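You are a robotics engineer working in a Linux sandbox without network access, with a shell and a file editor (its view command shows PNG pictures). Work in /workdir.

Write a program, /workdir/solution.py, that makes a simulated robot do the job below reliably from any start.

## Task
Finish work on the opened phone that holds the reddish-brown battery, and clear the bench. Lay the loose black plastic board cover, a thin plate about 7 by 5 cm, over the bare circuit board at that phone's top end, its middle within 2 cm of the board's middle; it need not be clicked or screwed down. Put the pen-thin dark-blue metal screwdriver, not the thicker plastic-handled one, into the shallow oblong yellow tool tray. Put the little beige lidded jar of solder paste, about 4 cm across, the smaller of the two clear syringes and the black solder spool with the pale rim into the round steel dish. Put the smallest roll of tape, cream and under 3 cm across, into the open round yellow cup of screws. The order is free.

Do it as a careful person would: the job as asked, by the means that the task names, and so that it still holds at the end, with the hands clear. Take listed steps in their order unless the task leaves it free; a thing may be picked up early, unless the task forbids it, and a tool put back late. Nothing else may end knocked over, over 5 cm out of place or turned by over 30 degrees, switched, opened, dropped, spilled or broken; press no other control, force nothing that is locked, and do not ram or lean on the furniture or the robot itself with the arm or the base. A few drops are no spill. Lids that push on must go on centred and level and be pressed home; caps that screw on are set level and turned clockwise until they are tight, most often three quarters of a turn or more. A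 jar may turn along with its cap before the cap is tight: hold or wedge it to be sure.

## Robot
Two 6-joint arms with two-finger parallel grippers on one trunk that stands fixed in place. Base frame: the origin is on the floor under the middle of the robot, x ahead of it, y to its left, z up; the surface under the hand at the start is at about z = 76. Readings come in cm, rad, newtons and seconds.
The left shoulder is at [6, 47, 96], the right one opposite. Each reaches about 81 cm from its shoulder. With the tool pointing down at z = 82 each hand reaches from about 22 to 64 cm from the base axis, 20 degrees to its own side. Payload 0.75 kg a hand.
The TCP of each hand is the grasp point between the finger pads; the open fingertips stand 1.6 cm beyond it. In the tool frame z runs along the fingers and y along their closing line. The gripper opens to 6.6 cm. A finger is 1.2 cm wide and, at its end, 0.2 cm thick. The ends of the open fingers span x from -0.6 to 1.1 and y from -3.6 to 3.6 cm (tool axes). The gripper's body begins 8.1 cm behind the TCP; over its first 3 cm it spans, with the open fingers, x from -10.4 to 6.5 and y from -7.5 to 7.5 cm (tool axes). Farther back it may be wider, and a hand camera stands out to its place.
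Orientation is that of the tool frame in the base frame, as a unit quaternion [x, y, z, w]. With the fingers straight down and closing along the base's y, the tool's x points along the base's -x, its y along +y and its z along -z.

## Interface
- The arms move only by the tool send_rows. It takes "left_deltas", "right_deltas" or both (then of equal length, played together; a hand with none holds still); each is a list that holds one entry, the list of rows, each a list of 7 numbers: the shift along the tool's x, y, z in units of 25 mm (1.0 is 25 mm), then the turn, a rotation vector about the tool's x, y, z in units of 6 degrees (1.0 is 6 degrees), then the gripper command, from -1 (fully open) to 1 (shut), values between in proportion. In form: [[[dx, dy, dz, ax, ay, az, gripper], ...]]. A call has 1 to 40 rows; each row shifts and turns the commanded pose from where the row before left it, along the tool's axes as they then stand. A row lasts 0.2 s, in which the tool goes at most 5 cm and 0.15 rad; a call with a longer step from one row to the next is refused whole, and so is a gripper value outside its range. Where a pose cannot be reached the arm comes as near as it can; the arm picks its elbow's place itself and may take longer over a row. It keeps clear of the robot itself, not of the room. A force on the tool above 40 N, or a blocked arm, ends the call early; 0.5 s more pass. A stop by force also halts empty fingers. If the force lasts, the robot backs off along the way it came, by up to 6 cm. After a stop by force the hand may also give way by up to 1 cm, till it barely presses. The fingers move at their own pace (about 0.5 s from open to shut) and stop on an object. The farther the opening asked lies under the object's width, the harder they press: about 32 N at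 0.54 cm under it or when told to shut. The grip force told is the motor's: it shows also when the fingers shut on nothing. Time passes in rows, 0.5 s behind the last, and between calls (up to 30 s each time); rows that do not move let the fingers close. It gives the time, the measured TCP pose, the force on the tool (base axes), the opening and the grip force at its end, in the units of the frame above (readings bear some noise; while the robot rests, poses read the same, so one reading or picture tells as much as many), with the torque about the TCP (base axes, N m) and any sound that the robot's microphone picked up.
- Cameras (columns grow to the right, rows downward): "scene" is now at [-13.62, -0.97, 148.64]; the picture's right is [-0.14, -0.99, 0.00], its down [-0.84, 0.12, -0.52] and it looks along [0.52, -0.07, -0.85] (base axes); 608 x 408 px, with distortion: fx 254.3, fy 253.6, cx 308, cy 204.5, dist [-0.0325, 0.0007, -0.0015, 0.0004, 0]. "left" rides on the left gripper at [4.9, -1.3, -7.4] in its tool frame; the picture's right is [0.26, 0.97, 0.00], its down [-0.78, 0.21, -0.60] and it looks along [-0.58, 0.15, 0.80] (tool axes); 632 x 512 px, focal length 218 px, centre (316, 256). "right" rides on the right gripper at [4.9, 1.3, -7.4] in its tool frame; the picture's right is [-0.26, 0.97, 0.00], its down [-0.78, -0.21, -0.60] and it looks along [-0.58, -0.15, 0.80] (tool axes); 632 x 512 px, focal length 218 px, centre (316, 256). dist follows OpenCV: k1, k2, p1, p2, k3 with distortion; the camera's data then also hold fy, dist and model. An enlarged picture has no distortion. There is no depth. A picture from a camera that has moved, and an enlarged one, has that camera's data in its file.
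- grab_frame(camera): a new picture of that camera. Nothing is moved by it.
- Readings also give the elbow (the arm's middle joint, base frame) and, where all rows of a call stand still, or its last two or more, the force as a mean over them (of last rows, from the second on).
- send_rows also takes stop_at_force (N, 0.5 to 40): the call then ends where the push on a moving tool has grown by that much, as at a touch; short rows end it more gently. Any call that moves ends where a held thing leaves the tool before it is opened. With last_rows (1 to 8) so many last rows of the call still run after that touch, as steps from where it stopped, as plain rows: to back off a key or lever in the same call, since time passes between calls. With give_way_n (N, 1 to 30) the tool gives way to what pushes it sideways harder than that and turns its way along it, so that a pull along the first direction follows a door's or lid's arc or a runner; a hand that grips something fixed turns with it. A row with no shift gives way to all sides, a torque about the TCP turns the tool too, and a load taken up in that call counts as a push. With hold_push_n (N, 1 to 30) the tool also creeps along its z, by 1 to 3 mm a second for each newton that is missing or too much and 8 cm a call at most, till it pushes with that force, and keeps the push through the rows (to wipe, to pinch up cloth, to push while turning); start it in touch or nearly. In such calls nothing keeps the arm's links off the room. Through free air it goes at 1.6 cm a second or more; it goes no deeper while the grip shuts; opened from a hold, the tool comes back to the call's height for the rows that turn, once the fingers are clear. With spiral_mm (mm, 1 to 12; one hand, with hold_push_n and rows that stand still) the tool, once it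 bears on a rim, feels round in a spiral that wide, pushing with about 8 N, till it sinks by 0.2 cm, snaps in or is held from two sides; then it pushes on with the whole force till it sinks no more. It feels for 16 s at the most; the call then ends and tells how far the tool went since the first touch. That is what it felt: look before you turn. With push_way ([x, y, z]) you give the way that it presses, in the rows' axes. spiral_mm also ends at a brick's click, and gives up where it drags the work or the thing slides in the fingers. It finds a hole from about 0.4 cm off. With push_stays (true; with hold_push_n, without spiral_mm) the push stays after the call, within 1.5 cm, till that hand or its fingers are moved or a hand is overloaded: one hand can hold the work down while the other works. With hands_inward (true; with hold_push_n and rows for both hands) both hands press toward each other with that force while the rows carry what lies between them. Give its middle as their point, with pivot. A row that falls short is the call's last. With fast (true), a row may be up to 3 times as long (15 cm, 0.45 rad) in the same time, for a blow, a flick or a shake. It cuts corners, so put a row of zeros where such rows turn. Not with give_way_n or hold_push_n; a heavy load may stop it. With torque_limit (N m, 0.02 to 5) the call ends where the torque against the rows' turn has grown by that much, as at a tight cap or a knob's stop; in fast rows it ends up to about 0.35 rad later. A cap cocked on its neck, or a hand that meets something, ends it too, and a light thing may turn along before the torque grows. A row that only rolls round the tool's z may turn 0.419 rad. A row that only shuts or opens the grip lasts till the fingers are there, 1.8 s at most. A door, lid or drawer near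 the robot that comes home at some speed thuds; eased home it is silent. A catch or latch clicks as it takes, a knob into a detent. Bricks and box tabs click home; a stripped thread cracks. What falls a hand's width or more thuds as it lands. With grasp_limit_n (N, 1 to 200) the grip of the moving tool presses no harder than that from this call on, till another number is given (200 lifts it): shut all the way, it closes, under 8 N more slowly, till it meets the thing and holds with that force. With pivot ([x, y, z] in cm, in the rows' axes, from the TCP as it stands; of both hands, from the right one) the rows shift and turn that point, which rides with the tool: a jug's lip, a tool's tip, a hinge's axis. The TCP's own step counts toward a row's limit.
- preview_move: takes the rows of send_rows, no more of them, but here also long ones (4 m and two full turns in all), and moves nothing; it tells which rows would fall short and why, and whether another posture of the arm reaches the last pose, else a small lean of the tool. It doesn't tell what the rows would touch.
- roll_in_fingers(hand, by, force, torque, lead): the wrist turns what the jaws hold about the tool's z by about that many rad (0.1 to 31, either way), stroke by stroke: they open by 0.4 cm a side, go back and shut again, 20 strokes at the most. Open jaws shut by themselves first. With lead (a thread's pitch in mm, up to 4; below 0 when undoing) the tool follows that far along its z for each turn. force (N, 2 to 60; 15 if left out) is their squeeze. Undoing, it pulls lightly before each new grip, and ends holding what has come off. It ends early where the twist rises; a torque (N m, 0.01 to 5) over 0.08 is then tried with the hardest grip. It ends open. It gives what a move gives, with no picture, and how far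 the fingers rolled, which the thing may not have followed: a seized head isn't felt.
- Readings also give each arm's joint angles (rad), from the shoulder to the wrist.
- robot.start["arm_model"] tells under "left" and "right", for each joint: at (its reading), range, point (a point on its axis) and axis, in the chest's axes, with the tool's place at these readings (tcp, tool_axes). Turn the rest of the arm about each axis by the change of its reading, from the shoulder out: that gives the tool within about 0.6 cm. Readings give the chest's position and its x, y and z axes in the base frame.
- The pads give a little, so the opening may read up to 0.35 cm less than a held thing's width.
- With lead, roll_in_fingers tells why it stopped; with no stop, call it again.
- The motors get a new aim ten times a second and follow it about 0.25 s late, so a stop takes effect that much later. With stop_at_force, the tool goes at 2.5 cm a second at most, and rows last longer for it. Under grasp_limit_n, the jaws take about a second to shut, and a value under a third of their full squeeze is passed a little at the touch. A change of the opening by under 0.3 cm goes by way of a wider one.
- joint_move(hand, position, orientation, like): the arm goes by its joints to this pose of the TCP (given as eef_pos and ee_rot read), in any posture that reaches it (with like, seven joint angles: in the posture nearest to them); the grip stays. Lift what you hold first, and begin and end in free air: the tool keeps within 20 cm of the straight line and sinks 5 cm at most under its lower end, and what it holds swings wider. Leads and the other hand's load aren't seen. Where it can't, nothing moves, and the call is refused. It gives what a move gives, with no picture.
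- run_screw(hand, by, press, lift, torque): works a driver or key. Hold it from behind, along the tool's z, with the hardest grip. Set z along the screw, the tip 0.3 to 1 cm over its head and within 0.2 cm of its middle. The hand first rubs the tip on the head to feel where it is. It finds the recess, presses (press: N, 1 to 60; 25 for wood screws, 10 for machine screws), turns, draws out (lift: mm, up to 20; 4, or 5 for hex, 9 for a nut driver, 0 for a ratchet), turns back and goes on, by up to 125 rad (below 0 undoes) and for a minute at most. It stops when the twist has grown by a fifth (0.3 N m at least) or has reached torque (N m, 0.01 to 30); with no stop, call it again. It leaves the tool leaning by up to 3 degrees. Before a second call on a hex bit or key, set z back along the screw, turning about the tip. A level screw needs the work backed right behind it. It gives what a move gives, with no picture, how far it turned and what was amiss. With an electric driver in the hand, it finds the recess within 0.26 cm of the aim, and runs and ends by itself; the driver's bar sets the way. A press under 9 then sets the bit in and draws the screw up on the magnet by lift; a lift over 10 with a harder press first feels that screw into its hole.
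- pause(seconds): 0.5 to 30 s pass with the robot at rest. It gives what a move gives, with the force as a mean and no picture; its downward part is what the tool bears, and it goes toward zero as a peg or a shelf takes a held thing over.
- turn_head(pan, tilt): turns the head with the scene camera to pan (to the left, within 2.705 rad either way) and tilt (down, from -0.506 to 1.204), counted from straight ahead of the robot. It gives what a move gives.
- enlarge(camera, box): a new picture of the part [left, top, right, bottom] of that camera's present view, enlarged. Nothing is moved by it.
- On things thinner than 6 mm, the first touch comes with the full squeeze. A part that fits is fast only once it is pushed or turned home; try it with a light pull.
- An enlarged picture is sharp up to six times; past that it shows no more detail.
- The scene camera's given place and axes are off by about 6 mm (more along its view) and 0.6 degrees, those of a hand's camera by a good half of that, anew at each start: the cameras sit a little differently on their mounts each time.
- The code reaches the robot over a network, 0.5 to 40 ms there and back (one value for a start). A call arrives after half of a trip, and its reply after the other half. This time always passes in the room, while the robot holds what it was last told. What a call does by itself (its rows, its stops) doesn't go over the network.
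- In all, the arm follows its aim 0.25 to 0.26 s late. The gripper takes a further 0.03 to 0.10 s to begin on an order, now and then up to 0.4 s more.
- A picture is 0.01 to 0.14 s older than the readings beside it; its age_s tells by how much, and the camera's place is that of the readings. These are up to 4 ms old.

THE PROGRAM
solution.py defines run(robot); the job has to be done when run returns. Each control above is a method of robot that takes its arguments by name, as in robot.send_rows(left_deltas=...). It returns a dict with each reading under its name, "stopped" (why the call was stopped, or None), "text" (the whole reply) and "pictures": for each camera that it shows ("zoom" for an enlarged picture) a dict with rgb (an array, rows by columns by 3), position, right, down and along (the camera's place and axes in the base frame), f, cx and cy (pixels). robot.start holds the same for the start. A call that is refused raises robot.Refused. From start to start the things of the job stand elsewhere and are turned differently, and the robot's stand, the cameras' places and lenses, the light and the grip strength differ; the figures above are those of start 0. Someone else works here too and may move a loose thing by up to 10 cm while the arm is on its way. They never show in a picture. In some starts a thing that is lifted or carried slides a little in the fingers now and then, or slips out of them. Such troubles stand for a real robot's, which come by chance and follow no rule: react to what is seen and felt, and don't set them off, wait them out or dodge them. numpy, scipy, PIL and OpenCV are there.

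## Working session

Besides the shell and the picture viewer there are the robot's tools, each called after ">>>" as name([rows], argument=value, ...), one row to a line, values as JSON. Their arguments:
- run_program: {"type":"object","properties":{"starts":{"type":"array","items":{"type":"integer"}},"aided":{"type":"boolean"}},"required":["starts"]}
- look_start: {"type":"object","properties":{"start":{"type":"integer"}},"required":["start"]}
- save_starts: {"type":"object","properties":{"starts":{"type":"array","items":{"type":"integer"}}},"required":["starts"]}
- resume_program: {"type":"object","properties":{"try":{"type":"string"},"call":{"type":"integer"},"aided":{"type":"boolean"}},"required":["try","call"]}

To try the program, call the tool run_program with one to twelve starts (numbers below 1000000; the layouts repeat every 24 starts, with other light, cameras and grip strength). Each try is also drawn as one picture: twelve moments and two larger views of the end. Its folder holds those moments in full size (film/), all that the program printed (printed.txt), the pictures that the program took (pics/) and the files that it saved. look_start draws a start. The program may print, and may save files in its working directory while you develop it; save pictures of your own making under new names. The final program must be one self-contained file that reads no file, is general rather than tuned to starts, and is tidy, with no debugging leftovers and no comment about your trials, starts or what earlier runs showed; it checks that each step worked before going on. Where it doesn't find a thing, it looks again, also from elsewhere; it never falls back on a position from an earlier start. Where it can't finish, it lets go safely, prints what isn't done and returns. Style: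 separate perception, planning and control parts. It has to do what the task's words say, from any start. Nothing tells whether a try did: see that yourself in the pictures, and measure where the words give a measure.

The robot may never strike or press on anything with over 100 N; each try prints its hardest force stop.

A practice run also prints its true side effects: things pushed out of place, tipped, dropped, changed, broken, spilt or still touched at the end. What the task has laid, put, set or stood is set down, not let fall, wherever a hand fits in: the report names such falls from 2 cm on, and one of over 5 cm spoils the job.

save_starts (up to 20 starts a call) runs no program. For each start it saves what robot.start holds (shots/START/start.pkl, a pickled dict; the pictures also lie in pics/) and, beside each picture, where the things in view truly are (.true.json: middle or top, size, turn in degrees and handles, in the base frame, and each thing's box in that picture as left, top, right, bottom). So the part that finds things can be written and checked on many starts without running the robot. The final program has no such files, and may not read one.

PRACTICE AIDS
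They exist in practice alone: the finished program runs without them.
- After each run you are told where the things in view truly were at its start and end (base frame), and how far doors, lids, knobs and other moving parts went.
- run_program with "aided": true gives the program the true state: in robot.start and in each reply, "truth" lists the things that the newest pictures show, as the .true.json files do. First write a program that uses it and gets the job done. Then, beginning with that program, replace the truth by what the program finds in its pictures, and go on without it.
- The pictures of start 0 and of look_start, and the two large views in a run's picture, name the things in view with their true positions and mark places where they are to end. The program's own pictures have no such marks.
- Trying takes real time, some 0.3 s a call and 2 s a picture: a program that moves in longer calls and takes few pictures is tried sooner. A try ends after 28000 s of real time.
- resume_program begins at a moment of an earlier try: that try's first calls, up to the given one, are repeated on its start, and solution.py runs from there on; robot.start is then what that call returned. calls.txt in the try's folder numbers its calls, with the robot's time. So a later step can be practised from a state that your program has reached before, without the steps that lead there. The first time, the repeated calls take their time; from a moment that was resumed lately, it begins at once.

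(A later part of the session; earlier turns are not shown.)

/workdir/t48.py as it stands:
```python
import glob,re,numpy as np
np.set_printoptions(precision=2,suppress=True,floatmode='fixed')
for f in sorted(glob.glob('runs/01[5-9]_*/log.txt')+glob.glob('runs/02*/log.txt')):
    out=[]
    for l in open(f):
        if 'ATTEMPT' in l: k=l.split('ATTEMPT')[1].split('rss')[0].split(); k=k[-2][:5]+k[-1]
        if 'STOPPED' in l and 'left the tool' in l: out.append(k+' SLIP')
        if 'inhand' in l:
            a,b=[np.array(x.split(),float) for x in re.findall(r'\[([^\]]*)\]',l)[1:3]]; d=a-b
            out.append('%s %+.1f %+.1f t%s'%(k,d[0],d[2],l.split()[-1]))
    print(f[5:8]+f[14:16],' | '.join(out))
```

>>> run_program(starts=[74,76,77,79,80,82], aided=true)

```text
start 74: the program ran to its end; ended at 241 s after 177 calls; force stops 0; side effects: none; picture: runs/026_start74/film.png
truly, at the start (base frame, cm): board cover middle [30.0, 4.0, 76.1], turned -90.0 degrees; opened phone middle [38.8, 10.8, 76.4], turned -125.0 degrees; solder paste jar middle [26.5, 12.0, 77.4], turned -90.0 degrees; steel dish middle [27.8, -5.7, 77.8], turned 94.0 degrees; precision screwdriver middle [40.2, 0.4, 76.5], turned 68.0 degrees; tool tray middle [41.8, -8.6, 76.7], turned -90.0 degrees; small syringe middle [50.8, 0.3, 77.5], turned -88.0 degrees; solder spool middle [54.6, 0.9, 77.5], turned -90.0 degrees; small tape roll middle [36.4, 0.3, 76.5], turned -89.0 degrees; screw cup middle [41.2, 23.7, 77.7], turned -90.0 degrees; earbud middle [37.0, 29.8, 104.9], turned -92.0 degrees; neckband pod middle [33.1, 31.0, 102.9], turned 138.0 degrees; lid middle [39.2, -15.7, 80.5], turned 75.0 degrees; flux tub middle [39.2, -15.7, 79.4], turned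 75.0 degrees; plastic clip middle [38.0, -11.2, 76.5], turned -10.0 degrees; short old 2000 mAh battery middle [39.1, -15.8, 76.8], turned -86.0 degrees
truly, at the end (base frame, cm): board cover middle [42.6, 7.6, 76.8], turned -123.0 degrees; opened phone middle [38.5, 10.9, 76.4], turned -125.0 degrees; solder paste jar middle [26.5, 12.0, 77.4], turned -90.0 degrees; steel dish middle [27.8, -5.7, 77.8], turned 94.0 degrees; precision screwdriver middle [40.5, 2.5, 76.5], turned 3.0 degrees; tool tray middle [41.8, -8.6, 76.7], turned -90.0 degrees; small syringe middle [50.8, 0.3, 77.5], turned -88.0 degrees; solder spool middle [54.6, 0.9, 77.5], turned -90.0 degrees; small tape roll middle [41.0, 23.9, 77.0], turned -61.0 degrees; screw cup middle [41.2, 23.8, 77.7], turned -90.0 degrees; neckband pod middle [33.1, 31.0, 102.9], turned 138.0 degrees; earbud middle [37.0, 29.8, 104.9], turned -92.0 degrees; neckband earphones middle [34.2, 30.7, 118.6]; earbud wire middle [36.9, 30.0, 110.2]; iron cord middle [26.2, -21.4, 75.6]; lid middle [26.5, 12.0, 78.5], turned -90.0 degrees
truly, parts that move: heat dial turns from -110 (shut) to 110 (open) degrees: -110 at the start, -110 to -110 on the way, -110 at the end; right bench drawer slides from 0 (shut) to 277 (open) mm: 0 at the start, 0 to 0 on the way, 0 at the end; phone power key slides from 0 (shut) to 1 (open) mm: -0 at the start, -0 to -0 on the way, -0 at the end; syringe plunger slides from 0 (shut) to 25 (open) mm: -0 at the start, -0 to -0 on the way, -0 at the end
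All six things are in their places.
[2, 2]

start 76: the program ran to its end; ended at 433 s after 300 calls; force stops 0; side effects: none; picture: runs/026_start76/film.png
truly, at the start (base frame, cm): board cover middle [30.0, 4.0, 76.1], turned -90.0 degrees; opened phone middle [38.8, 10.8, 76.4], turned -125.0 degrees; solder paste jar middle [26.5, 12.0, 77.4], turned -90.0 degrees; steel dish middle [27.9, -8.0, 77.8], turned 88.0 degrees; precision screwdriver middle [40.2, 0.4, 76.5], turned 68.0 degrees; tool tray middle [41.8, -8.6, 76.7], turned -90.0 degrees; small syringe middle [50.8, 0.3, 77.5], turned -88.0 degrees; solder spool middle [54.6, 0.9, 77.5], turned -90.0 degrees; small tape roll middle [36.4, 0.3, 76.5], turned -89.0 degrees; screw cup middle [41.2, 23.7, 77.7], turned -90.0 degrees; earbud middle [37.0, 29.8, 104.9], turned -92.0 degrees; neckband pod middle [33.1, 31.0, 102.9], turned 138.0 degrees; charging cable middle [40.8, 34.0, 104.4]; charging cable middle [47.1, 32.2, 107.0]; phone plug middle [45.5, 31.3, 91.8], turned 116.0 degrees; charging cable middle [47.0, 31.3, 109.8]
truly, at the end (base frame, cm): board cover middle [42.8, 7.5, 76.9], turned -125.0 degrees; opened phone middle [38.6, 11.2, 76.4], turned -125.0 degrees; solder paste jar middle [26.5, 12.0, 77.4], turned -90.0 degrees; steel dish middle [27.9, -8.0, 77.8], turned 88.0 degrees; precision screwdriver middle [41.9, 21.0, 76.5], turned -72.0 degrees; tool tray middle [41.8, -8.6, 76.7], turned -90.0 degrees; small syringe middle [50.8, 0.3, 77.5], turned -88.0 degrees; solder spool middle [54.6, 0.9, 77.5], turned -90.0 degrees; small tape roll middle [41.7, 25.4, 76.9], turned -179.0 degrees; screw cup middle [40.9, 24.7, 77.7], turned -84.0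 degrees; neckband pod middle [33.1, 31.0, 102.9], turned 138.0 degrees; earbud middle [37.0, 29.8, 104.9], turned -92.0 degrees; earbud wire middle [36.9, 30.0, 110.2]; neckband earphones middle [34.2, 30.7, 118.6]; iron cord middle [26.2, -21.4, 75.6]; lid middle [26.5, 12.0, 78.5], turned -90.0 degrees
truly, parts that move: right bench drawer slides from 0 (shut) to 277 (open) mm: 0 at the start, 0 to 0 on the way, 0 at the end; phone power key slides from 0 (shut) to 1 (open) mm: -0 at the start, -0 to -0 on the way, -0 at the end; syringe plunger slides from 0 (shut) to 25 (open) mm: -0 at the start, -0 to -0 on the way, -0 at the end; tweezer leg turns from 0 (shut) to 2 (open) degrees: -0 at the start, -0 to -0 on the way, -0 at the end
All six things are in their places.
[4, 6]

start 77: the program ran to its end; ended at 431 s after 321 calls; force stops 0; side effects: none; picture: runs/026_start77/film.png
truly, at the start (base frame, cm): board cover middle [30.0, 4.0, 76.1], turned -90.0 degrees; opened phone middle [38.8, 10.8, 76.4], turned -125.0 degrees; solder paste jar middle [26.5, 12.0, 77.4], turned -90.0 degrees; steel dish middle [28.1, -6.3, 77.8], turned -177.0 degrees; precision screwdriver middle [40.2, 0.4, 76.5], turned 68.0 degrees; tool tray middle [41.8, -8.6, 76.7], turned -90.0 degrees; solder spool middle [54.6, 0.9, 77.5], turned -90.0 degrees; small tape roll middle [36.4, 0.3, 76.5], turned -89.0 degrees; screw cup middle [41.2, 23.7, 77.7], turned -90.0 degrees; earbud middle [37.0, 29.8, 104.9], turned -92.0 degrees; neckband pod middle [33.1, 31.0, 102.9], turned 138.0 degrees; earbud wire middle [36.9, 30.0, 110.2]; neckband earphones middle [34.2, 30.7, 118.6]; charging cable middle [40.8, 34.0, 104.4]; charging cable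 middle [47.0, 31.3, 109.8]; charging cable middle [47.1, 32.2, 107.0]
truly, at the end (base frame, cm): board cover middle [42.7, 7.3, 76.8], turned -125.0 degrees; opened phone middle [38.8, 10.8, 76.4], turned -125.0 degrees; solder paste jar middle [26.5, 12.0, 77.4], turned -90.0 degrees; steel dish middle [28.1, -6.3, 77.8], turned -177.0 degrees; precision screwdriver middle [40.4, 1.4, 76.5], turned 83.0 degrees; tool tray middle [41.8, -8.6, 76.7], turned -90.0 degrees; small syringe middle [50.8, 0.3, 77.5], turned -88.0 degrees; solder spool middle [54.6, 0.9, 77.5], turned -90.0 degrees; small tape roll middle [41.1, 19.9, 77.4], turned -12.0 degrees; screw cup middle [41.2, 23.7, 77.7], turned -90.0 degrees; iron cord middle [26.2, -21.4, 75.6]; lid middle [26.5, 12.0, 78.5], turned -90.0 degrees; soldering iron middle [31.2, -38.4, 78.6], turned -110.0 degrees; charging cable middle [40.8, 34.0, 104.4]; phone plug middle [31.2, 29.6, 76.3], turned 2.0 degrees; display glass middle [32.7, -21.9, 76.1], turned -80.0 degrees
truly, parts that move: heat dial turns from -110 (shut) to 110 (open) degrees: -110 at the start, -110 to -110 on the way, -110 at the end; right bench drawer slides from 0 (shut) to 277 (open) mm: 0 at the start, 0 to 0 on the way, 0 at the end; syringe plunger slides from 0 (shut) to 25 (open) mm: -0 at the start, -0 to -0 on the way, -0 at the end
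Not done: the small tape roll to the screw cup (the small tape roll is nowhere to be seen).
[9, 2]

start 79: the program ran to its end; ended at 336 s after 349 calls; force stops 0; side effects: none; picture: runs/026_start79/film.png
truly, at the start (base frame, cm): board cover middle [30.0, -1.0, 76.1], turned -90.0 degrees; opened phone middle [38.8, 5.8, 76.4], turned -125.0 degrees; solder paste jar middle [26.5, 7.0, 77.4], turned -90.0 degrees; steel dish middle [27.2, -12.6, 77.8], turned -90.0 degrees; precision screwdriver middle [40.2, -4.6, 76.5], turned 68.0 degrees; tool tray middle [41.8, -13.6, 76.7], turned -90.0 degrees; small syringe middle [50.8, -4.7, 77.5], turned -88.0 degrees; solder spool middle [54.6, -4.1, 77.5], turned -90.0 degrees; small tape roll middle [36.4, -4.6, 76.5], turned -89.0 degrees; screw cup middle [41.2, 18.7, 77.7], turned -90.0 degrees; earbud middle [37.0, 24.8, 104.9], turned -92.0 degrees; neckband pod middle [33.1, 26.1, 102.9], turned 138.0 degrees; earbud wire middle [36.9, 25.0, 110.2]; charging cable middle [40.8, 29.0, 104.4]; neckband earphones middle [34.2, 25.7, 118.6]; charging cable middle [47.1, 27.2, 107.0]
truly, at the end (base frame, cm): board cover middle [39.4, -0.7, 76.4], turned -119.0 degrees; opened phone middle [40.2, 7.2, 76.4], turned -118.0 degrees; solder paste jar middle [26.5, 7.0, 77.4], turned -90.0 degrees; steel dish middle [27.2, -12.6, 77.8], turned -90.0 degrees; precision screwdriver middle [43.4, 4.6, 77.2], turned 87.0 degrees; tool tray middle [41.8, -13.6, 76.7], turned -90.0 degrees; small syringe middle [50.8, -4.7, 77.5], turned -88.0 degrees; solder spool middle [54.6, -4.1, 77.5], turned -90.0 degrees; small tape roll middle [41.2, 18.8, 77.0], turned -39.0 degrees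; screw cup middle [41.2, 18.7, 77.7], turned -90.0 degrees; neckband pod middle [33.1, 26.1, 102.9], turned 138.0 degrees; earbud middle [37.0, 24.8, 104.9], turned -92.0 degrees; neckband earphones middle [34.2, 25.7, 118.6]; earbud wire middle [36.9, 25.0, 110.2]; neckband pod middle [36.8, 25.0, 117.2], turned -180.0 degrees; iron cord middle [26.2, -26.3, 75.6]
truly, parts that move: syringe plunger slides from 0 (shut) to 25 (open) mm: -0 at the start, -0 to -0 on the way, -0 at the end; right bench drawer slides from 0 (shut) to 277 (open) mm: 0 at the start, 0 to 0 on the way, 0 at the end
Not done: the board cover to the opened phone (no hand can bring the board cover to the opened phone).
[2, 8]

start 80: the program ran to its end; ended at 429 s after 323 calls; force stops 0; side effects: none; picture: runs/026_start80/film.png
truly, at the start (base frame, cm): board cover middle [30.0, -1.0, 76.1], turned -90.0 degrees; opened phone middle [38.8, 5.8, 76.4], turned -125.0 degrees; solder paste jar middle [26.5, 7.0, 77.4], turned -90.0 degrees; steel dish middle [28.3, -11.0, 77.8], turned 97.0 degrees; precision screwdriver middle [40.2, -4.6, 76.5], turned 68.0 degrees; tool tray middle [41.8, -13.6, 76.7], turned -90.0 degrees; small syringe middle [50.8, -4.7, 77.5], turned -88.0 degrees; solder spool middle [54.6, -4.1, 77.5], turned -90.0 degrees; small tape roll middle [36.4, -4.6, 76.5], turned -89.0 degrees; screw cup middle [41.2, 18.7, 77.7], turned -90.0 degrees; earbud middle [37.0, 24.8, 104.9], turned -92.0 degrees; neckband pod middle [33.1, 26.1, 102.9], turned 138.0 degrees; charging cable middle [40.8, 29.0, 104.4]; neckband earphones middle [34.2, 25.7, 118.6]; charging cable middle [47.0, 26.3, 109.8]; charging cable middle [47.1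, 27.2, 107.0]
truly, at the end (base frame, cm): board cover middle [42.8, 2.8, 77.0], turned -127.0 degrees; opened phone middle [39.3, 6.2, 76.4], turned -123.0 degrees; solder paste jar middle [26.5, 7.0, 77.4], turned -90.0 degrees; steel dish middle [28.3, -11.0, 77.8], turned 97.0 degrees; precision screwdriver middle [45.8, 18.2, 77.1], turned -107.0 degrees; tool tray middle [41.8, -13.6, 76.7], turned -90.0 degrees; small syringe middle [50.8, -4.7, 77.5], turned -88.0 degrees; solder spool middle [54.6, -4.1, 77.5], turned -90.0 degrees; small tape roll middle [41.3, 14.4, 77.4], turned 0.0 degrees; screw cup middle [40.8, 18.6, 77.7], turned -90.0 degrees; neckband pod middle [33.1, 26.1, 102.9], turned 138.0 degrees; earbud middle [37.0, 24.8, 104.9], turned -92.0 degrees; neckband earphones middle [34.2, 25.7, 118.6]; earbud wire middle [36.9, 25.0, 110.2]; neckband pod middle [36.8, 25.0, 117.2], turned -180.0 degrees; iron cord middle [26.2, -26.3, 75.6]
truly, parts that move: syringe plunger slides from 0 (shut) to 25 (open) mm: -0 at the start, -0 to -0 on the way, -0 at the end; right bench drawer slides from 0 (shut) to 277 (open) mm: 0 at the start, 0 to 0 on the way, 0 at the end; tweezer leg turns from 0 (shut) to 2 (open) degrees: -0 at the start, -0 to -0 on the way, -0 at the end
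Not done: the small tape roll to the screw cup (the small tape roll is nowhere to be seen).
[9, 2]

start 82: the program ran to its end; ended at 284 s after 194 calls; force stops 0; side effects: loose screw was pushed out of place; picture: runs/026_start82/film.png
truly, at the start (base frame, cm): board cover middle [30.0, 4.0, 76.1], turned -90.0 degrees; opened phone middle [38.8, 10.8, 76.4], turned -125.0 degrees; solder paste jar middle [26.5, 12.0, 77.4], turned -90.0 degrees; steel dish middle [27.9, -8.0, 77.8], turned 83.0 degrees; precision screwdriver middle [40.2, 0.4, 76.5], turned 68.0 degrees; tool tray middle [41.8, -8.6, 76.7], turned -90.0 degrees; small syringe middle [50.8, 0.3, 77.5], turned -88.0 degrees; solder spool middle [54.6, 0.9, 77.5], turned -90.0 degrees; small tape roll middle [36.4, 0.3, 76.5], turned -89.0 degrees; screw cup middle [41.2, 23.7, 77.7], turned -90.0 degrees; earbud middle [37.0, 29.8, 104.9], turned -92.0 degrees; neckband pod middle [33.1, 31.0, 102.9], turned 138.0 degrees; earbud wire middle [36.9, 30.0, 110.2]; charging cable middle [40.8, 34.0, 104.4]; charging cable middle [47.1, 32.2, 107.0]; phone plug middle [45.5, 31.3, 91.8], turned 116.0 degrees
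truly, at the end (base frame, cm): board cover middle [42.7, 7.9, 77.3], turned -121.0 degrees; opened phone middle [38.9, 10.9, 76.4], turned -121.0 degrees; solder paste jar middle [26.5, 12.0, 77.4], turned -90.0 degrees; steel dish middle [27.9, -8.0, 77.8], turned 83.0 degrees; precision screwdriver middle [42.0, 16.4, 77.3], turned 110.0 degrees; tool tray middle [41.8, -8.6, 76.7], turned -90.0 degrees; small syringe middle [50.8, 0.3, 77.5], turned -88.0 degrees; solder spool middle [54.6, 0.9, 77.5], turned -90.0 degrees; small tape roll middle [41.8, 23.8, 76.9], turned -67.0 degrees; screw cup middle [41.1, 23.8, 77.7], turned -91.0 degrees; iron cord middle [26.2, -21.4, 75.6]; lid middle [26.5, 12.0, 78.5], turned -90.0 degrees; soldering iron middle [31.2, -38.4, 78.6], turned -110.0 degrees; charging cable middle [40.8, 34.0, 104.4]; phone plug middle [31.2, 29.6, 76.3], turned 2.0 degrees; display glass middle [32.7, -21.9, 76.1], turned -80.0 degrees
truly, parts that move: right bench drawer slides from 0 (shut) to 277 (open) mm: 0 at the start, 0 to 0 on the way, 0 at the end; phone power key slides from 0 (shut) to 1 (open) mm: -0 at the start, -0 to -0 on the way, -0 at the end; syringe plunger slides from 0 (shut) to 25 (open) mm: -0 at the start, -0 to -0 on the way, -0 at the end
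All six things are in their places.
[2, 3]
```

```bash
cd /workdir; for s in 77 80 76; do echo == $s; grep "ATTEMPT\|FORCED\|TROUBLE in attempt\|STOPPED\|inhand\|SOUND\|(3.21\|(2\.[789]" runs/026_start$s/log.txt | cut -c1-150 | head -34; done
```

```text
== 77
[46 42] ATTEMPT small tape roll 1 rss 225 peak 242
[57 78] FORCED SLIP small tape roll 27 36 [40.21 18.34 81.39]
[62 84]   grip left (3.21,) -> 3.22 0.0 [40.21 19.45 83.61] tilt 37.4->36 xh -146.9 F [-1.8, 3.2, 0.0]
[63 85]   grip left (2.87,) -> 2.89 0.1 [40.21 19.44 83.61] tilt 37.3->35 xh -146.7 F [0.8, -2.1, 0.0]
[65 87] TROUBLE in attempt : forced slip
[78 98] ATTEMPT small tape roll 2 rss 296 peak 296
[111 154] TROUBLE in attempt : the small tape roll is nowhere to be seen
[123 159] ATTEMPT board cover 1 rss 355 peak 355
[134 183] FORCED SLIP board cover 4 20 [30.61  4.74 77.58]
[141 192] TROUBLE in attempt : forced slip
[154 202] ATTEMPT board cover 2 rss 369 peak 369
[166 234]   inhand true [ 0.36 -0.02  1.48] expected [ 0.29 -0.    1.51] -125.0 0
[186 253] ATTEMPT small tape roll 4 rss 354 peak 371
[219 307] TROUBLE in attempt : the small tape roll is nowhere to be seen
[231 311] ATTEMPT small tape roll 6 rss 423 peak 423
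[264 368] TROUBLE in attempt : the small tape roll is nowhere to be seen
[276 372] ATTEMPT small tape roll 8 rss 432 peak 432
[309 427] TROUBLE in attempt : the small tape roll is nowhere to be seen
== 80
[46 42] ATTEMPT small tape roll 1 rss 224 peak 241
[59 88] FORCED SLIP small tape roll 27 32 [40.78 15.68 81.  ]
[64 94]   grip left (3.21,) -> 3.21 0.0 [40.22 17.07 82.93] tilt 55.6->33 xh -149.3 F [-1.5, 3.5, -2.5]
[65 95]   grip left (2.86,) -> 2.89 0.0 [40.22 17.06 82.95] tilt 55.6->33 xh -149.3 F [-0.3, 4.8, -2.1]
[67 97] TROUBLE in attempt : forced slip
[80 107] ATTEMPT small tape roll 2 rss 306 peak 306
[113 164] TROUBLE in attempt : the small tape roll is nowhere to be seen
[125 169] ATTEMPT board cover 1 rss 356 peak 365
[136 195] FORCED SLIP board cover 19 22 [41.03  2.01 80.89]
[143 203] TROUBLE in attempt : forced slip
[156 214] ATTEMPT board cover 2 rss 377 peak 377
[168 239]   inhand true [ 0.4  -0.12  1.32] expected [0.6  0.   1.48] -126.0 3
[188 258] ATTEMPT small tape roll 4 rss 355 peak 380
[221 313] TROUBLE in attempt : the small tape roll is nowhere to be seen
[233 317] ATTEMPT small tape roll 6 rss 417 peak 417
[266 370] TROUBLE in attempt : the small tape roll is nowhere to be seen
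[278 373] ATTEMPT small tape roll 8 rss 443 peak 443
[311 424] TROUBLE in attempt : the small tape roll is nowhere to be seen
== 76
[46 41] ATTEMPT small tape roll 1 rss 231 peak 248
[57 82] FORCED SLIP small tape roll 22 32 [39.52 16.1  81.7 ]
[62 87]   grip left (3.21,) -> 3.2 0.0 [39.39 17.45 83.88] tilt 40.8->23 xh -160.2 F [-1.7, 0.2, -0.3]
[63 88]   grip left (2.85,) -> 2.89 0.2 [39.4  17.44 83.89] tilt 40.8->23 xh -160.2 F [-0.6, 2.2, -0.7]
[65 90] TROUBLE in attempt : forced slip
[78 102] ATTEMPT small tape roll 2 rss 302 peak 302
[90 130] TROUBLE in attempt : the fingers got no good hold of the small tape roll
[103 140] ATTEMPT board cover 1 rss 360 peak 360
[114 165] FORCED SLIP board cover 14 19 [39.1   6.66 79.13]
[121 173] TROUBLE in attempt : forced slip
[134 183] ATTEMPT board cover 2 rss 376 peak 376
[139 202] TROUBLE in attempt : the board cover is no longer where it was
[152 213] ATTEMPT small tape roll 3 rss 384 peak 384
[157 236] TROUBLE in attempt : the small tape roll is no longer where it was
[170 248] ATTEMPT small tape roll 4 rss 392 peak 408
[182 282]   inhand true [-0.1   0.09  1.7 ] expected [ 0.43 -0.    1.37] -179.0 177
[186 286]   grip left (3.21,) -> 3.26 0.1 [40.54 24.6  80.69] tilt 51.1->35 xh -144.7 F [1.0, -2.9, -2.0]
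[187 287]   grip left (2.9099999999999997,) -> 2.97 0.0 [40.54 24.61 80.7 ] tilt 51.0->36 xh -144.5 F [0.0, -3.5, -2.1]
[202 301] ATTEMPT board cover 3 rss 389 peak 408
[235 356] TROUBLE in attempt : the board cover is nowhere to be seen
[247 361] ATTEMPT board cover 5 rss 422 peak 422
[256 381] TROUBLE in attempt : the fingers can't get down beside the board cover
[269 390] ATTEMPT board cover 6 rss 437 peak 437
[280 414]   inhand true [ 0.35 -0.05  1.48] expected [ 0.5  -0.    1.44] -125.0 2
```

```bash
cd /workdir; rm only.txt slip.txt
```

```text
(no output)
```

>>> run_program(starts=[102,105,108,111,114,117], aided=true)

```text
start 102: the program ran to its end; ended at 422 s after 242 calls; force stops 0; side effects: none; picture: runs/027_start102/film.png
truly, at the start (base frame, cm): board cover middle [30.0, 4.0, 76.1], turned -90.0 degrees; opened phone middle [38.8, 10.8, 76.4], turned -125.0 degrees; solder paste jar middle [26.5, 12.0, 77.4], turned -90.0 degrees; steel dish middle [28.3, -5.7, 77.8], turned -5.0 degrees; precision screwdriver middle [40.2, 0.4, 76.5], turned 68.0 degrees; tool tray middle [41.8, -8.6, 76.7], turned -90.0 degrees; solder spool middle [54.6, 0.9, 77.5], turned -90.0 degrees; small tape roll middle [36.4, 0.3, 76.5], turned -89.0 degrees; screw cup middle [41.2, 23.7, 77.7], turned -90.0 degrees; earbud middle [37.0, 29.8, 104.9], turned -92.0 degrees; neckband pod middle [33.1, 31.0, 102.9], turned 138.0 degrees; lid middle [39.2, -15.7, 80.5], turned 75.0 degrees; flux tub middle [39.2, -15.7, 79.4], turned 75.0 degrees; charging cable middle [40.8, 34.0, 104.4]; plastic clip middle [38.0, -11.2, 76.5], turned -10.0 degrees; short old 2000 mAh battery middle [39.1, -15.8, 76.8], turned -86.0 degrees
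truly, at the end (base frame, cm): board cover middle [42.9, 7.2, 76.8], turned -125.0 degrees; opened phone middle [38.8, 10.8, 76.4], turned -125.0 degrees; solder paste jar middle [26.3, -4.5, 77.8], turned -85.0 degrees; steel dish middle [28.7, -5.0, 77.8], turned 0.0 degrees; precision screwdriver middle [41.7, -8.9, 77.2], turned 127.0 degrees; tool tray middle [41.8, -8.6, 76.7], turned -90.0 degrees; small syringe middle [29.3, -7.2, 76.9], turned -86.0 degrees; solder spool middle [30.2, -4.1, 77.9], turned -127.0 degrees; small tape roll middle [41.8, 23.6, 76.9], turned 6.0 degrees; screw cup middle [41.2, 23.7, 77.7], turned -90.0 degrees; neckband pod middle [33.1, 31.0, 102.9], turned 138.0 degrees; earbud middle [37.0, 29.8, 104.9], turned -92.0 degrees; iron cord middle [26.2, -21.4, 75.6]; charging cable middle [40.8, 34.0, 104.4]; soldering iron middle [31.2, -38.4, 78.6], turned -110.0 degrees; phone plug middle [31.2, 29.6, 76.3], turned 2.0 degrees
truly, parts that move: heat dial turns from -110 (shut) to 110 (open) degrees: -110 at the start, -110 to -110 on the way, -110 at the end; syringe plunger slides from 0 (shut) to 25 (open) mm: -0 at the start, -0 to -0 on the way, 0 at the end; right bench drawer slides from 0 (shut) to 277 (open) mm: 0 at the start, 0 to 0 on the way, 0 at the end; phone power key slides from 0 (shut) to 1 (open) mm: -0 at the start, -0 to -0 on the way, -0 at the end
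All six things are in their places.
[1, 1, 1, 1, 1, 1]

start 105: the program ran to its end; ended at 413 s after 239 calls; force stops 0; side effects: none; picture: runs/027_start105/film.png
truly, at the start (base frame, cm): board cover middle [30.0, 4.0, 76.1], turned -90.0 degrees; opened phone middle [38.8, 10.8, 76.4], turned -125.0 degrees; solder paste jar middle [26.5, 12.0, 77.4], turned -90.0 degrees; steel dish middle [27.6, -5.2, 77.8], turned 84.0 degrees; precision screwdriver middle [40.2, 0.4, 76.5], turned 68.0 degrees; tool tray middle [41.8, -8.6, 76.7], turned -90.0 degrees; small syringe middle [50.8, 0.3, 77.5], turned -88.0 degrees; solder spool middle [54.6, 0.9, 77.5], turned -90.0 degrees; small tape roll middle [36.4, 0.4, 76.5], turned -89.0 degrees; screw cup middle [41.2, 23.7, 77.7], turned -90.0 degrees; earbud wire middle [36.9, 30.0, 110.2]; earbud middle [37.0, 29.8, 104.9], turned -92.0 degrees; neckband pod middle [33.1, 31.1, 102.9], turned 138.0 degrees; neckband pod middle [36.8, 30.0, 117.2], turned -180.0 degrees; neckband earphones middle [34.2, 30.7, 118.6]; charging cable middle [40.8, 34.0, 104.4]
truly, at the end (base frame, cm): board cover middle [42.7, 7.4, 76.8], turned -125.0 degrees; opened phone middle [38.8, 10.8, 76.4], turned -125.0 degrees; solder paste jar middle [25.8, -4.0, 77.8], turned -22.0 degrees; steel dish middle [28.3, -4.5, 77.8], turned 92.0 degrees; precision screwdriver middle [41.6, -8.9, 77.1], turned 127.0 degrees; tool tray middle [41.8, -8.6, 76.7], turned -90.0 degrees; small syringe middle [29.1, -6.9, 76.9], turned -83.0 degrees; solder spool middle [29.6, -3.7, 77.9], turned -137.0 degrees; small tape roll middle [41.0, 23.6, 76.9], turned -16.0 degrees; screw cup middle [41.2,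 23.7, 77.7], turned -90.0 degrees; neckband pod middle [33.1, 31.1, 102.9], turned 138.0 degrees; earbud middle [37.0, 29.8, 104.9], turned -92.0 degrees; iron cord middle [26.2, -21.3, 75.6]; charging cable middle [40.8, 34.0, 104.4]; soldering iron middle [31.2, -38.4, 78.6], turned -110.0 degrees; phone plug middle [31.2, 29.6, 76.3], turned 2.0 degrees
truly, parts that move: heat dial turns from -110 (shut) to 110 (open) degrees: -110 at the start, -110 to -110 on the way, -110 at the end; syringe plunger slides from 0 (shut) to 25 (open) mm: -0 at the start, -0 to -0 on the way, 0 at the end; right bench drawer slides from 0 (shut) to 277 (open) mm: 0 at the start, 0 to 0 on the way, 0 at the end; phone power key slides from 0 (shut) to 1 (open) mm: -0 at the start, -0 to -0 on the way, -0 at the end
All six things are in their places.
[1, 1, 1, 1, 1, 1]

start 108: the program ran to its end; ended at 421 s after 243 calls; force stops 0; side effects: none; picture: runs/027_start108/film.png
truly, at the start (base frame, cm): board cover middle [30.0, 4.0, 76.1], turned -90.0 degrees; opened phone middle [38.8, 10.8, 76.4], turned -125.0 degrees; solder paste jar middle [26.5, 12.0, 77.4], turned -90.0 degrees; steel dish middle [27.9, -6.7, 77.8], turned 0.0 degrees; precision screwdriver middle [40.2, 0.4, 76.5], turned 68.0 degrees; tool tray middle [41.8, -8.6, 76.7], turned -90.0 degrees; solder spool middle [54.6, 0.9, 77.5], turned -90.0 degrees; small tape roll middle [36.4, 0.4, 76.5], turned -89.0 degrees; screw cup middle [41.2, 23.7, 77.7], turned -90.0 degrees; neckband pod middle [33.1, 31.1, 102.9], turned 138.0 degrees; earbud middle [37.0, 29.8, 104.9], turned -92.0 degrees; earbud wire middle [36.9, 30.0, 110.2]; neckband earphones middle [34.2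, 30.7, 118.6]; charging cable middle [40.8, 34.0, 104.4]; charging cable middle [47.0, 31.3, 109.8]; charging cable middle [47.1, 32.2, 107.0]
truly, at the end (base frame, cm): board cover middle [42.7, 7.3, 76.8], turned -125.0 degrees; opened phone middle [38.8, 10.8, 76.4], turned -125.0 degrees; solder paste jar middle [30.3, -6.7, 77.8], turned -162.0 degrees; steel dish middle [27.9, -6.7, 77.8], turned 0.0 degrees; precision screwdriver middle [41.8, -8.6, 77.2], turned 127.0 degrees; tool tray middle [41.8, -8.6, 76.7], turned -90.0 degrees; small syringe middle [28.2, -9.0, 76.8], turned -95.0 degrees; solder spool middle [26.2, -6.2, 77.9], turned 19.0 degrees; small tape roll middle [41.9, 24.0, 77.0], turned -27.0 degrees; screw cup middle [41.2, 23.7, 77.7], turned -90.0 degrees; neckband pod middle [33.1, 31.1, 102.9], turned 138.0 degrees; earbud middle [37.0, 29.8, 104.9], turned -92.0 degrees; neckband earphones middle [34.2, 30.7, 118.6]; earbud wire middle [36.9, 30.0, 110.2]; iron cord middle [26.2, -21.3, 75.6]; charging cable middle [40.8, 34.0, 104.4]
truly, parts that move: syringe plunger slides from 0 (shut) to 25 (open) mm: -0 at the start, -0 to -0 on the way, 0 at the end; right bench drawer slides from 0 (shut) to 277 (open) mm: 0 at the start, 0 to 0 on the way, 0 at the end; phone power key slides from 0 (shut) to 1 (open) mm: -0 at the start, -0 to -0 on the way, -0 at the end
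All six things are in their places.
[1, 1, 1, 1, 1, 1]

start 111: the program ran to its end; ended at 474 s after 278 calls; force stops 0; side effects: none; picture: runs/027_start111/film.png
truly, at the start (base frame, cm): board cover middle [30.0, 4.0, 76.1], turned -90.0 degrees; opened phone middle [38.8, 10.8, 76.4], turned -125.0 degrees; solder paste jar middle [26.5, 12.0, 77.4], turned -90.0 degrees; steel dish middle [27.8, -5.5, 77.8], turned 170.0 degrees; precision screwdriver middle [40.2, 0.4, 76.5], turned 68.0 degrees; tool tray middle [41.8, -8.6, 76.7], turned -90.0 degrees; solder spool middle [54.6, 0.9, 77.5], turned -90.0 degrees; small tape roll middle [36.4, 0.3, 76.5], turned -89.0 degrees; screw cup middle [41.2, 23.7, 77.7], turned -90.0 degrees; charging cable middle [40.8, 34.0, 104.4]; phone plug middle [45.5, 31.3, 91.8], turned 116.0 degrees; charging cable middle [47.1, 32.2, 107.0]; charging cable middle [47.9, 33.1, 104.8]; charging cable middle [47.0, 31.3, 109.8]; phone plug middle [49.1, 31.2, 89.7], turned 116.0 degrees; neckband earphones middle [36.1, 30.2, 118.9]
truly, at the end (base frame, cm): board cover middle [42.5, 7.4, 76.8], turned -125.0 degrees; opened phone middle [38.5, 10.9, 76.4], turned -127.0 degrees; solder paste jar middle [30.4, -5.0, 77.8], turned -151.0 degrees; steel dish middle [27.9, -5.2, 77.8], turned 168.0 degrees; precision screwdriver middle [41.6, -8.5, 77.2], turned 126.0 degrees; tool tray middle [41.8, -8.6, 76.7], turned -90.0 degrees; small syringe middle [28.2, -7.6, 76.8], turned -98.0 degrees; solder spool middle [26.0, -5.1, 77.9], turned 30.0 degrees; small tape roll middle [41.0, 23.6, 76.9], turned -17.0 degrees; screw cup middle [41.2, 23.7, 77.7], turned -90.0 degrees; neckband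 pod middle [33.2, 31.0, 102.9], turned 138.0 degrees; earbud middle [37.1, 29.8, 104.9], turned -91.0 degrees; neckband earphones middle [34.2, 30.7, 118.6]; earbud wire middle [36.9, 30.0, 110.3]; iron cord middle [26.2, -21.4, 75.6]; soldering iron middle [31.2, -38.4, 78.6], turned -110.0 degrees
truly, parts that move: heat dial turns from -110 (shut) to 110 (open) degrees: -110 at the start, -110 to -110 on the way, -110 at the end; station power switch turns from 12 (shut) to -12 (open) degrees: 12 at the start, 12 to 12 on the way, 12 at the end; syringe plunger slides from 0 (shut) to 25 (open) mm: -0 at the start, -0 to -0 on the way, 0 at the end; right bench drawer slides from 0 (shut) to 277 (open) mm: 0 at the start, 0 to 0 on the way, 0 at the end; phone power key slides from 0 (shut) to 1 (open) mm: -0 at the start, -0 to -0 on the way, -0 at the end
All six things are in their places.
[1, 1, 2, 1, 1, 1]

start 114: the program ran to its end; ended at 419 s after 246 calls; force stops 0; side effects: none; picture: runs/027_start114/film.png
truly, at the start (base frame, cm): board cover middle [30.0, 4.0, 76.1], turned -90.0 degrees; opened phone middle [38.8, 10.8, 76.4], turned -125.0 degrees; solder paste jar middle [26.5, 12.0, 77.4], turned -90.0 degrees; steel dish middle [27.8, -8.5, 77.8], turned -84.0 degrees; precision screwdriver middle [40.2, 0.4, 76.5], turned 68.0 degrees; tool tray middle [41.8, -8.6, 76.7], turned -90.0 degrees; small syringe middle [50.8, 0.3, 77.5], turned -88.0 degrees; solder spool middle [54.6, 0.9, 77.5], turned -90.0 degrees; small tape roll middle [36.4, 0.3, 76.5], turned -89.0 degrees; screw cup middle [41.2, 23.7, 77.7], turned -90.0 degrees; neckband pod middle [33.1, 31.0, 102.9], turned 138.0 degrees;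 earbud middle [37.0, 29.8, 104.9], turned -92.0 degrees; earbud wire middle [36.9, 30.0, 110.2]; lid middle [39.2, -15.7, 80.5], turned 75.0 degrees; neckband earphones middle [34.2, 30.7, 118.6]; charging cable middle [40.8, 34.0, 104.4]
truly, at the end (base frame, cm): board cover middle [42.9, 7.4, 76.7], turned -125.0 degrees; opened phone middle [38.9, 10.9, 76.4], turned -124.0 degrees; solder paste jar middle [25.8, -7.6, 77.8], turned -26.0 degrees; steel dish middle [28.1, -7.8, 77.8], turned -79.0 degrees; precision screwdriver middle [41.7, -8.7, 77.2], turned 127.0 degrees; tool tray middle [41.8, -8.6, 76.7], turned -90.0 degrees; small syringe middle [28.6, -10.1, 76.8], turned -89.0 degrees; solder spool middle [29.6, -6.6, 77.9], turned -112.0 degrees; small tape roll middle [41.8, 23.9, 77.1], turned -27.0 degrees; screw cup middle [41.2, 23.7, 77.7], turned -90.0 degrees; iron cord middle [26.2, -21.4, 75.6]; charging cable middle [40.8, 34.0, 104.4]; soldering iron middle [31.2, -38.4, 78.6], turned -110.0 degrees; lid middle [25.8, -7.6, 78.9], turned -26.0 degrees; phone plug middle [31.2, 29.6, 76.3], turned 2.0 degrees; syringe plunger middle [27.2, -10.1, 76.9], slid to 0.0 (shut 0.0, open 2.5)
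truly, parts that move: station power switch turns from 12 (shut) to -12 (open) degrees: 12 at the start, 12 to 12 on the way, 12 at the end; heat dial turns from -110 (shut) to 110 (open) degrees: -110 at the start, -110 to -110 on the way, -110 at the end; syringe plunger slides from 0 (shut) to 25 (open) mm: -0 at the start, -0 to -0 on the way, 0 at the end; right bench drawer slides from 0 (shut) to 277 (open) mm: 0 at the start, 0 to 0 on the way, 0 at the end; phone power key slides from 0 (shut) to 1 (open) mm: -0 at the start, -0 to -0 on the way, -0 at the end
All six things are in their places.
[1, 1, 1, 1, 1, 1]

start 117: the program ran to its end; ended at 424 s after 244 calls; force stops 0; side effects: none; picture: runs/027_start117/film.png
truly, at the start (base frame, cm): board cover middle [30.0, 4.0, 76.1], turned -90.0 degrees; opened phone middle [38.8, 10.8, 76.4], turned -125.0 degrees; solder paste jar middle [26.5, 12.0, 77.4], turned -90.0 degrees; steel dish middle [27.4, -6.4, 77.8], turned -7.0 degrees; precision screwdriver middle [40.2, 0.4, 76.5], turned 68.0 degrees; tool tray middle [41.8, -8.6, 76.7], turned -90.0 degrees; solder spool middle [54.6, 0.9, 77.5], turned -90.0 degrees; small tape roll middle [36.4, 0.4, 76.5], turned -89.0 degrees; screw cup middle [41.2, 23.7, 77.7], turned -90.0 degrees; earbud middle [37.0, 29.8, 104.9], turned -92.0 degrees; neckband pod middle [33.1, 31.1, 102.9], turned 138.0 degrees; phone plug middle [45.5, 31.3, 91.8], turned 116.0 degrees; charging cable middle [40.8, 34.0, 104.4]; charging cable middle [47.1, 32.2, 107.0]; charging cable middle [47.9, 33.1, 104.8]; charging cable middle [47.0, 31.3, 109.8]
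truly, at the end (base frame, cm): board cover middle [42.8, 7.3, 76.8], turned -125.0 degrees; opened phone middle [38.8, 10.8, 76.4], turned -125.0 degrees; solder paste jar middle [28.4, -4.6, 77.8], turned -89.0 degrees; steel dish middle [27.5, -6.6, 77.8], turned -4.0 degrees; precision screwdriver middle [41.8, -8.5, 77.2], turned 127.0 degrees; tool tray middle [41.8, -8.6, 76.7], turned -90.0 degrees; small syringe middle [25.5, -5.3, 76.8], turned -23.0 degrees; solder spool middle [27.5, -8.5, 78.2], turned 147.0 degrees; small tape roll middle [42.0, 23.9, 76.9], turned -20.0 degrees; screw cup middle [41.2, 23.7, 77.7], turned -90.0 degrees; neckband pod middle [33.1, 31.1, 102.9], turned 138.0 degrees; earbud middle [37.0, 29.8, 104.9], turned -92.0 degrees; neckband earphones middle [34.2, 30.7, 118.6]; earbud wire middle [36.9, 30.0, 110.2]; iron cord middle [26.2, -21.3, 75.6]; charging cable middle [40.8, 34.0, 104.4]
truly, parts that move: heat dial turns from -110 (shut) to 110 (open) degrees: -110 at the start, -110 to -110 on the way, -110 at the end; syringe plunger slides from 0 (shut) to 25 (open) mm: -0 at the start, -0 to -0 on the way, -0 at the end; right bench drawer slides from 0 (shut) to 277 (open) mm: 0 at the start, 0 to 0 on the way, 0 at the end; phone power key slides from 0 (shut) to 1 (open) mm: -0 at the start, -0 to -0 on the way, -0 at the end
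All six things are in their places.
[1, 1, 1, 1, 1, 1]
```

```bash
cd /workdir; python3 t48.py | tail -24 | grep "^02[3457]"; awk '/ATTEMPT board cover 1/,/ATTEMPT small syringe/' runs/027_start111/log.txt | grep -v "found \(steel\|screw\|tool\|small\|solder\)" | cut -c1-200
```

```text
02373 screw1 +0.1 +0.0 t5 | roll1 -0.2 +0.0 t11 | cover1 +0.1 +0.0 t0 | syrin1 +0.2 +0.0 t30 | jar1 -0.2 +0.1 t1 | spool1 -0.5 -0.2 t1
02399 screw1 +0.2 +0.1 t1 | roll1 -0.2 +0.1 t12 | cover1 SLIP | cover2 -0.2 +0.1 t0 | syrin1 +0.1 +0.2 t8 | jar1 SLIP | jar2 -0.0 +0.3 t4 | spool1 -0.3 -0.2 t1
02469 screw1 +0.2 +0.1 t8 | roll1 -0.0 +0.1 t18 | cover1 -0.0 -0.0 t0
02478 screw1 +0.2 +0.0 t4 | roll1 -0.1 +0.1 t24 | cover1 -0.2 -0.1 t0
02481 screw1 +0.2 +0.1 t9 | roll1 -0.1 +0.2 t24 | cover1 -0.3 -0.1 t1
02499 screw1 +0.2 +0.1 t1 | roll1 +0.0 +0.5 t24 | cover1 -0.3 -0.0 t0
02551 screw1 +0.1 +0.0 t1 | roll1 -0.1 +0.1 t24 | cover1 SLIP | syrin1 -0.3 +0.2 t13 | jar1 +0.2 +0.0 t0 | spool1 -0.3 -0.2 t0 | cover3 -0.2 -0.0 t1
02554 screw1 +0.2 -0.0 t9 | roll1 -0.0 +0.1 t24 | cover1 +0.0 +0.0 t1 | syrin1 +0.3 +0.2 t30 | jar1 -0.1 -0.0 t0 | spool1 -0.5 -0.1 t1
02572 screw1 +0.1 +0.1 t10 | roll1 +0.1 +0.4 t22 | cover1 +0.0 -0.0 t0 | syrin1 +0.1 +0.3 t25 | jar1 +0.0 +0.0 t1 | spool1 -0.5 +0.0 t1
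02584 screw1 +0.2 +0.1 t5 | roll1 -0.2 -0.0 t12 | cover1 -0.1 -0.1 t0 | syrin1 +0.3 +0.2 t42 | jar1 -0.1 +0.1 t1 | spool1 -0.4 -0.2 t0
02587 screw1 +0.2 +0.0 t2 | roll1 -0.2 +0.2 t24 | cover1 -0.2 -0.1 t1 | syrin1 +0.3 +0.1 t37 | jar1 -0.1 +0.1 t0 | spool1 -0.4 -0.2 t0
02599 screw1 +0.2 +0.0 t1 | roll1 -0.1 +0.1 t12 | cover1 -0.3 +0.0 t0 | syrin1 +0.1 +0.1 t15 | jar1 -0.0 +0.1 t0 | spool1 -0.4 -0.1 t1
02710 screw1 +0.3 +0.0 t2 | roll1 +0.0 +0.1 t25 | cover1 +0.0 -0.1 t0 | syrin1 +0.3 +0.2 t37 | jar1 -0.0 +0.1 t0 | spool1 -0.5 -0.2 t1
02710 screw1 +0.1 -0.0 t3 | roll1 +0.0 +0.1 t18 | cover1 +0.2 -0.0 t0 | syrin1 +0.1 +0.2 t53 | jar1 -0.0 +0.0 t1 | spool1 -0.4 -0.1 t1
02710 screw1 +0.2 +0.1 t3 | roll1 -0.0 +0.1 t18 | cover1 -0.1 -0.1 t1 | syrin1 +0.3 +0.2 t26 | jar1 +0.0 +0.0 t0 | spool1 -0.5 -0.1 t1
02711 screw1 +0.1 +0.2 t1 | roll1 -0.1 +0.1 t19 | cover1 SLIP | cover2 +0.0 -0.3 t3 | syrin1 +0.1 +0.2 t29 | jar1 -0.2 +0.2 t0 | spool1 -0.3 -0.2 t1
02711 screw1 +0.2 -0.0 t3 | roll1 +0.1 -0.0 t12 | cover1 -0.1 -0.1 t1 | syrin1 +0.3 +0.2 t27 | jar1 -0.1 +0.1 t0 | spool1 -0.3 -0.2 t0
02711 screw1 +0.2 +0.0 t4 | roll1 +0.0 +0.1 t18 | cover1 -0.1 +0.0 t0 | syrin1 +0.2 +0.3 t14 | jar1 +0.0 +0.0 t0 | spool1 +0.3 -0.8 t42
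[114 181] ATTEMPT board cover 1 rss 352 peak 513
[114 181] PLAN board cover left costs 0.47 0.92 pick [29.83  3.44 77.37] tilt 10.0->90 xh 90.4 put [42.22  6.92 78.57] tilt 10.0->55 xh 55.1 [ 3.9  -3.33  1.2 ] 0.9s
[115 202]   grip left (6.5,) -> 6.51 0.0 [  3.    26.2  104.14] tilt 0.2->-38 xh 82.6 F [-0.6, -6.4, 2.3]
[116 206]   move left [29.83  3.44 82.37] tilt 10.0->90 xh 90.4 off [-0.09 -0.05  0.3 ] [-0.3  0.  -0.5] F [2.9, -6.3, 6.1] gap 6.51
[117 206]   look left  None jump 0.13 0.2 res 0.06 0.2 at [29.71  3.5  82.73] tilt 9.6->91 xh 90.0 0.6s
[117 206]   confirm board cover [29.84  4.   76.  ] yaw 90.0 pitch 0.0 sc 0.61 | from board cover [29.83  4.02 76.  ] yaw 90.4 pitch 0.0 sc 0.58 [(117, [30.0, 4.0, 76.1], -90.0, 0)] 0.0s
[118 209]   move left [29.84  3.43 79.17] tilt 10.0->89 xh 90.0 off [ 0.03  0.14 -0.04] [ 0.1 -0.  -0. ] F [2.5, -5.6, 4.7] gap 6.51
[119 209]   look left  None jump 0.01 0.1 res 0.02 0.1 at [29.86  3.57 79.12] tilt 10.0->90 xh 90.0 0.4s
[119 209]   confirm board cover [29.84  4.02 76.  ] yaw 90.0 pitch 0.0 sc 0.58 | from board cover [29.84  4.   76.  ] yaw 90.0 pitch 0.0 sc 0.61 [(119, [30.0, 4.0, 76.1], -90.0, 0)] 0.0s
[120 211]   move left [29.84  3.43 78.02] tilt 10.0->89 xh 90.0 off [ 0.09 -0.06 -0.11] [-0.2 -0.1  0.3] F [0.0, -0.1, 4.0] gap 6.51
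[123 214]   grip left (0, 32) -> 4.94 27.6 [29.59  3.21 77.56] tilt 9.8->90 xh 89.8 F [-9.5, 16.1, 9.2]
[124 215]   move left [29.59  3.21 79.48] tilt 9.8->90 xh 89.8 off [-0.1  0.2 -0.4] [0.7 0.2 0.2] F [-0.4, 1.8, -8.9] gap 4.94
[125 218] STOPPED send_rows stopped in row 13 (left hand): the held thing left the tool; the commanded pose is now the measured one
[125 218] TROUBLE in follow : the left arm stopped: stopped in row 13 (left hand): the held thing left the tool; the commanded pose is now the measured one
[127 220]   grip left (0, 32) -> 0.0 18.2 [38.14  5.61 81.98] tilt 10.2->68 xh 65.4 F [-1.9, 3.5, -1.3]
[129 222]   grip left (5.55,) -> 5.58 0.0 [38.14  5.61 81.99] tilt 10.3->68 xh 65.4 F [4.1, -5.3, -0.6]
[130 224]   move left [38.14  5.61 86.99] tilt 10.3->68 xh 65.4 off [-0.11  0.19 -0.48] [0.8 0.3 0.2] F [-2.3, 3.9, -9.9] gap 5.58
[131 224]   look left  None jump 0.09 0.3 res 0.03 0.1 at [38.02  5.89 86.48] tilt 11.2->71 xh 65.7 0.8s
[131 224] TROUBLE in run : the left arm stopped: stopped in row 13 (left hand): the held thing left the tool; the commanded pose is now the measured one
[131 224] TROUBLE in attempt : the left arm stopped: stopped in row 13 (left hand): the held thing left the tool; the commanded pose is now the measured one
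[132 231]   move left [  3.  26. 104.] tilt 0.0->-99 xh 82.6 off [0.06 0.1  0.33] [-0.6  0.1 -0.1] F [-0.4, -11.3, 6.6] gap 5.58
[144 235] SURVEY 4 gain [0.78 0.8  0.81] 1.2s
[144 235]   found opened phone [38.6  10.69 76.  ] yaw 324.3 pitch 0.0 sc 0.44 [0.44]
[144 235]   found board cover [38.72  5.68 76.61] yaw 77.9 pitch 9.2 sc 0.43 [0.43, 0.13, 0.12]
[144 235] ATTEMPT board cover 2 rss 374 peak 513
[144 235] PLAN board cover left costs 3.02 1.29 pick [38.65  5.56 78.09] tilt 19.2->73 xh -101.8 put [42.57  7.48 78.69] tilt 10.0->54 xh -125.7 [ 3.91 -3.3   1.2 ] 1.0s
[145 258]   grip left (6.5,) -> 6.49 0.0 [  2.98  26.33 104.22] tilt 0.6->-95 xh 82.7 F [0.0, -3.8, 1.5]
[146 265]   move left [38.65  5.56 83.09] tilt 19.2->73 xh -101.8 off [ 0.1   0.11 -0.21] [-0.2  0.2  0.2] F [6.0, -7.7, 4.7] gap 6.49
[147 265]   look left  None jump 0.21 0.4 res 0.03 0.1 at [38.82  5.5  82.98] tilt 19.1->73 xh -101.7 0.5s
[147 265]   confirm board cover [38.72  5.69 76.61] yaw 77.5 pitch 9.2 sc 0.59 | from board cover [38.72  5.68 76.61] yaw 77.9 pitch 9.2 sc 0.43 [(147, [38.9, 5.6, 76.9], -102.0, 11)] 0.0s
[148 267]   move left [38.66  5.57 79.89] tilt 19.2->73 xh -102.3 off [-0.18  0.04 -0.04] [ 0.2  0.  -0. ] F [-0.6, 1.3, 3.8] gap 6.49
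[149 267]   look left  None jump 0.01 0.1 res 0.01 0.1 at [38.48  5.62 79.85] tilt 19.5->73 xh -102.3 0.3s
[149 267]   confirm board cover [38.75  5.67 76.61] yaw 77.5 pitch 9.2 sc 0.48 | from board cover [38.72  5.69 76.61] yaw 77.5 pitch 9.2 sc 0.59 [(149, [38.9, 5.6, 76.9], -102.0, 11)] 0.0s
[150 269]   move left [38.66  5.57 78.59] tilt 19.2->73 xh -102.3 off [-0.16  0.05 -0.21] [ 0.4  0.1 -0.1] F [-15.1, 23.0, 3.9] gap 6.49
[153 272]   grip left (0, 32) -> 4.93 27.2 [38.8   5.42 78.06] tilt 19.3->71 xh -101.6 F [6.9, -11.5, 8.8]
[154 274]   move left [38.8   5.42 79.46] tilt 19.3->71 xh -101.6 off [-0.    0.01 -0.29] [ 0.   0.  -0.1] F [8.1, -13.8, -7.0] gap 4.93
[155 276]   move left [42.48  7.39 80.67] tilt 10.0->50 xh -125.1 off [-0.13  0.   -0.35] [0.4 0.3 0.1] F [11.6, -15.9, -5.2] gap 4.93
[156 276]   look left  None jump 0.04 0.1 res 0.02 0.0 at [42.35  7.38 80.28] tilt 10.1->53 xh -125.0 0.4s
[156 276]   inhand true [ 0.23 -0.08  1.05] expected [ 0.22 -0.    1.35] -125.0 3
[156 276]   confirm opened phone [38.24 11.16 76.  ] yaw 322.8 pitch 0.0 sc 0.74 | from opened phone [38.6  10.69 76.  ] yaw 324.3 pitch 0.0 sc 0.44 [(156, [38.5, 10.9, 76.4], -127.0, 0)] 0.2s
[157 278]   move left [42.48  7.39 79.57] tilt 10.0->50 xh -125.1 off [-0.06  0.06  0.04] [ 0.1  0.  -0.2] F [0.2, -2.1, 5.9] gap 4.93
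[161 282]   grip left (5.55,) -> 5.54 0.1 [42.41  7.45 78.73] tilt 10.2->51 xh -125.1 F [3.5, -3.0, -2.5]
[162 284]   move left [42.41  7.45 83.73] tilt 10.2->51 xh -125.1 off [-0.09  0.07 -0.13] [0.2 0.  0.1] F [-0.1, -0.7, -8.2] gap 5.54
[163 284]   look left  None jump 0.04 0.1 res 0.03 0.1 at [42.32  7.53 83.56] tilt 10.3->52 xh -125.1 0.5s
[164 292]   move left [  3.  26. 104.] tilt 0.0->-99 xh 82.6 off [-0.07  0.19  0.4 ] [-1.   0.3  0.1] F [-0.3, -10.4, 7.5] gap 5.54
[176 296] SURVEY 5 gain [0.79 0.8  0.81] 1.3s
[176 296]   found opened phone [38.26 10.68 76.  ] yaw 323.3 pitch 0.0 sc 0.60 [0.6, 0.35]
[176 296]   found board cover [42.15  7.27 76.77] yaw 56.5 pitch 0.0 sc 0.55 [0.55, 0.13]
[176 296] ATTEMPT small syringe 1 rss 387 peak 513
```

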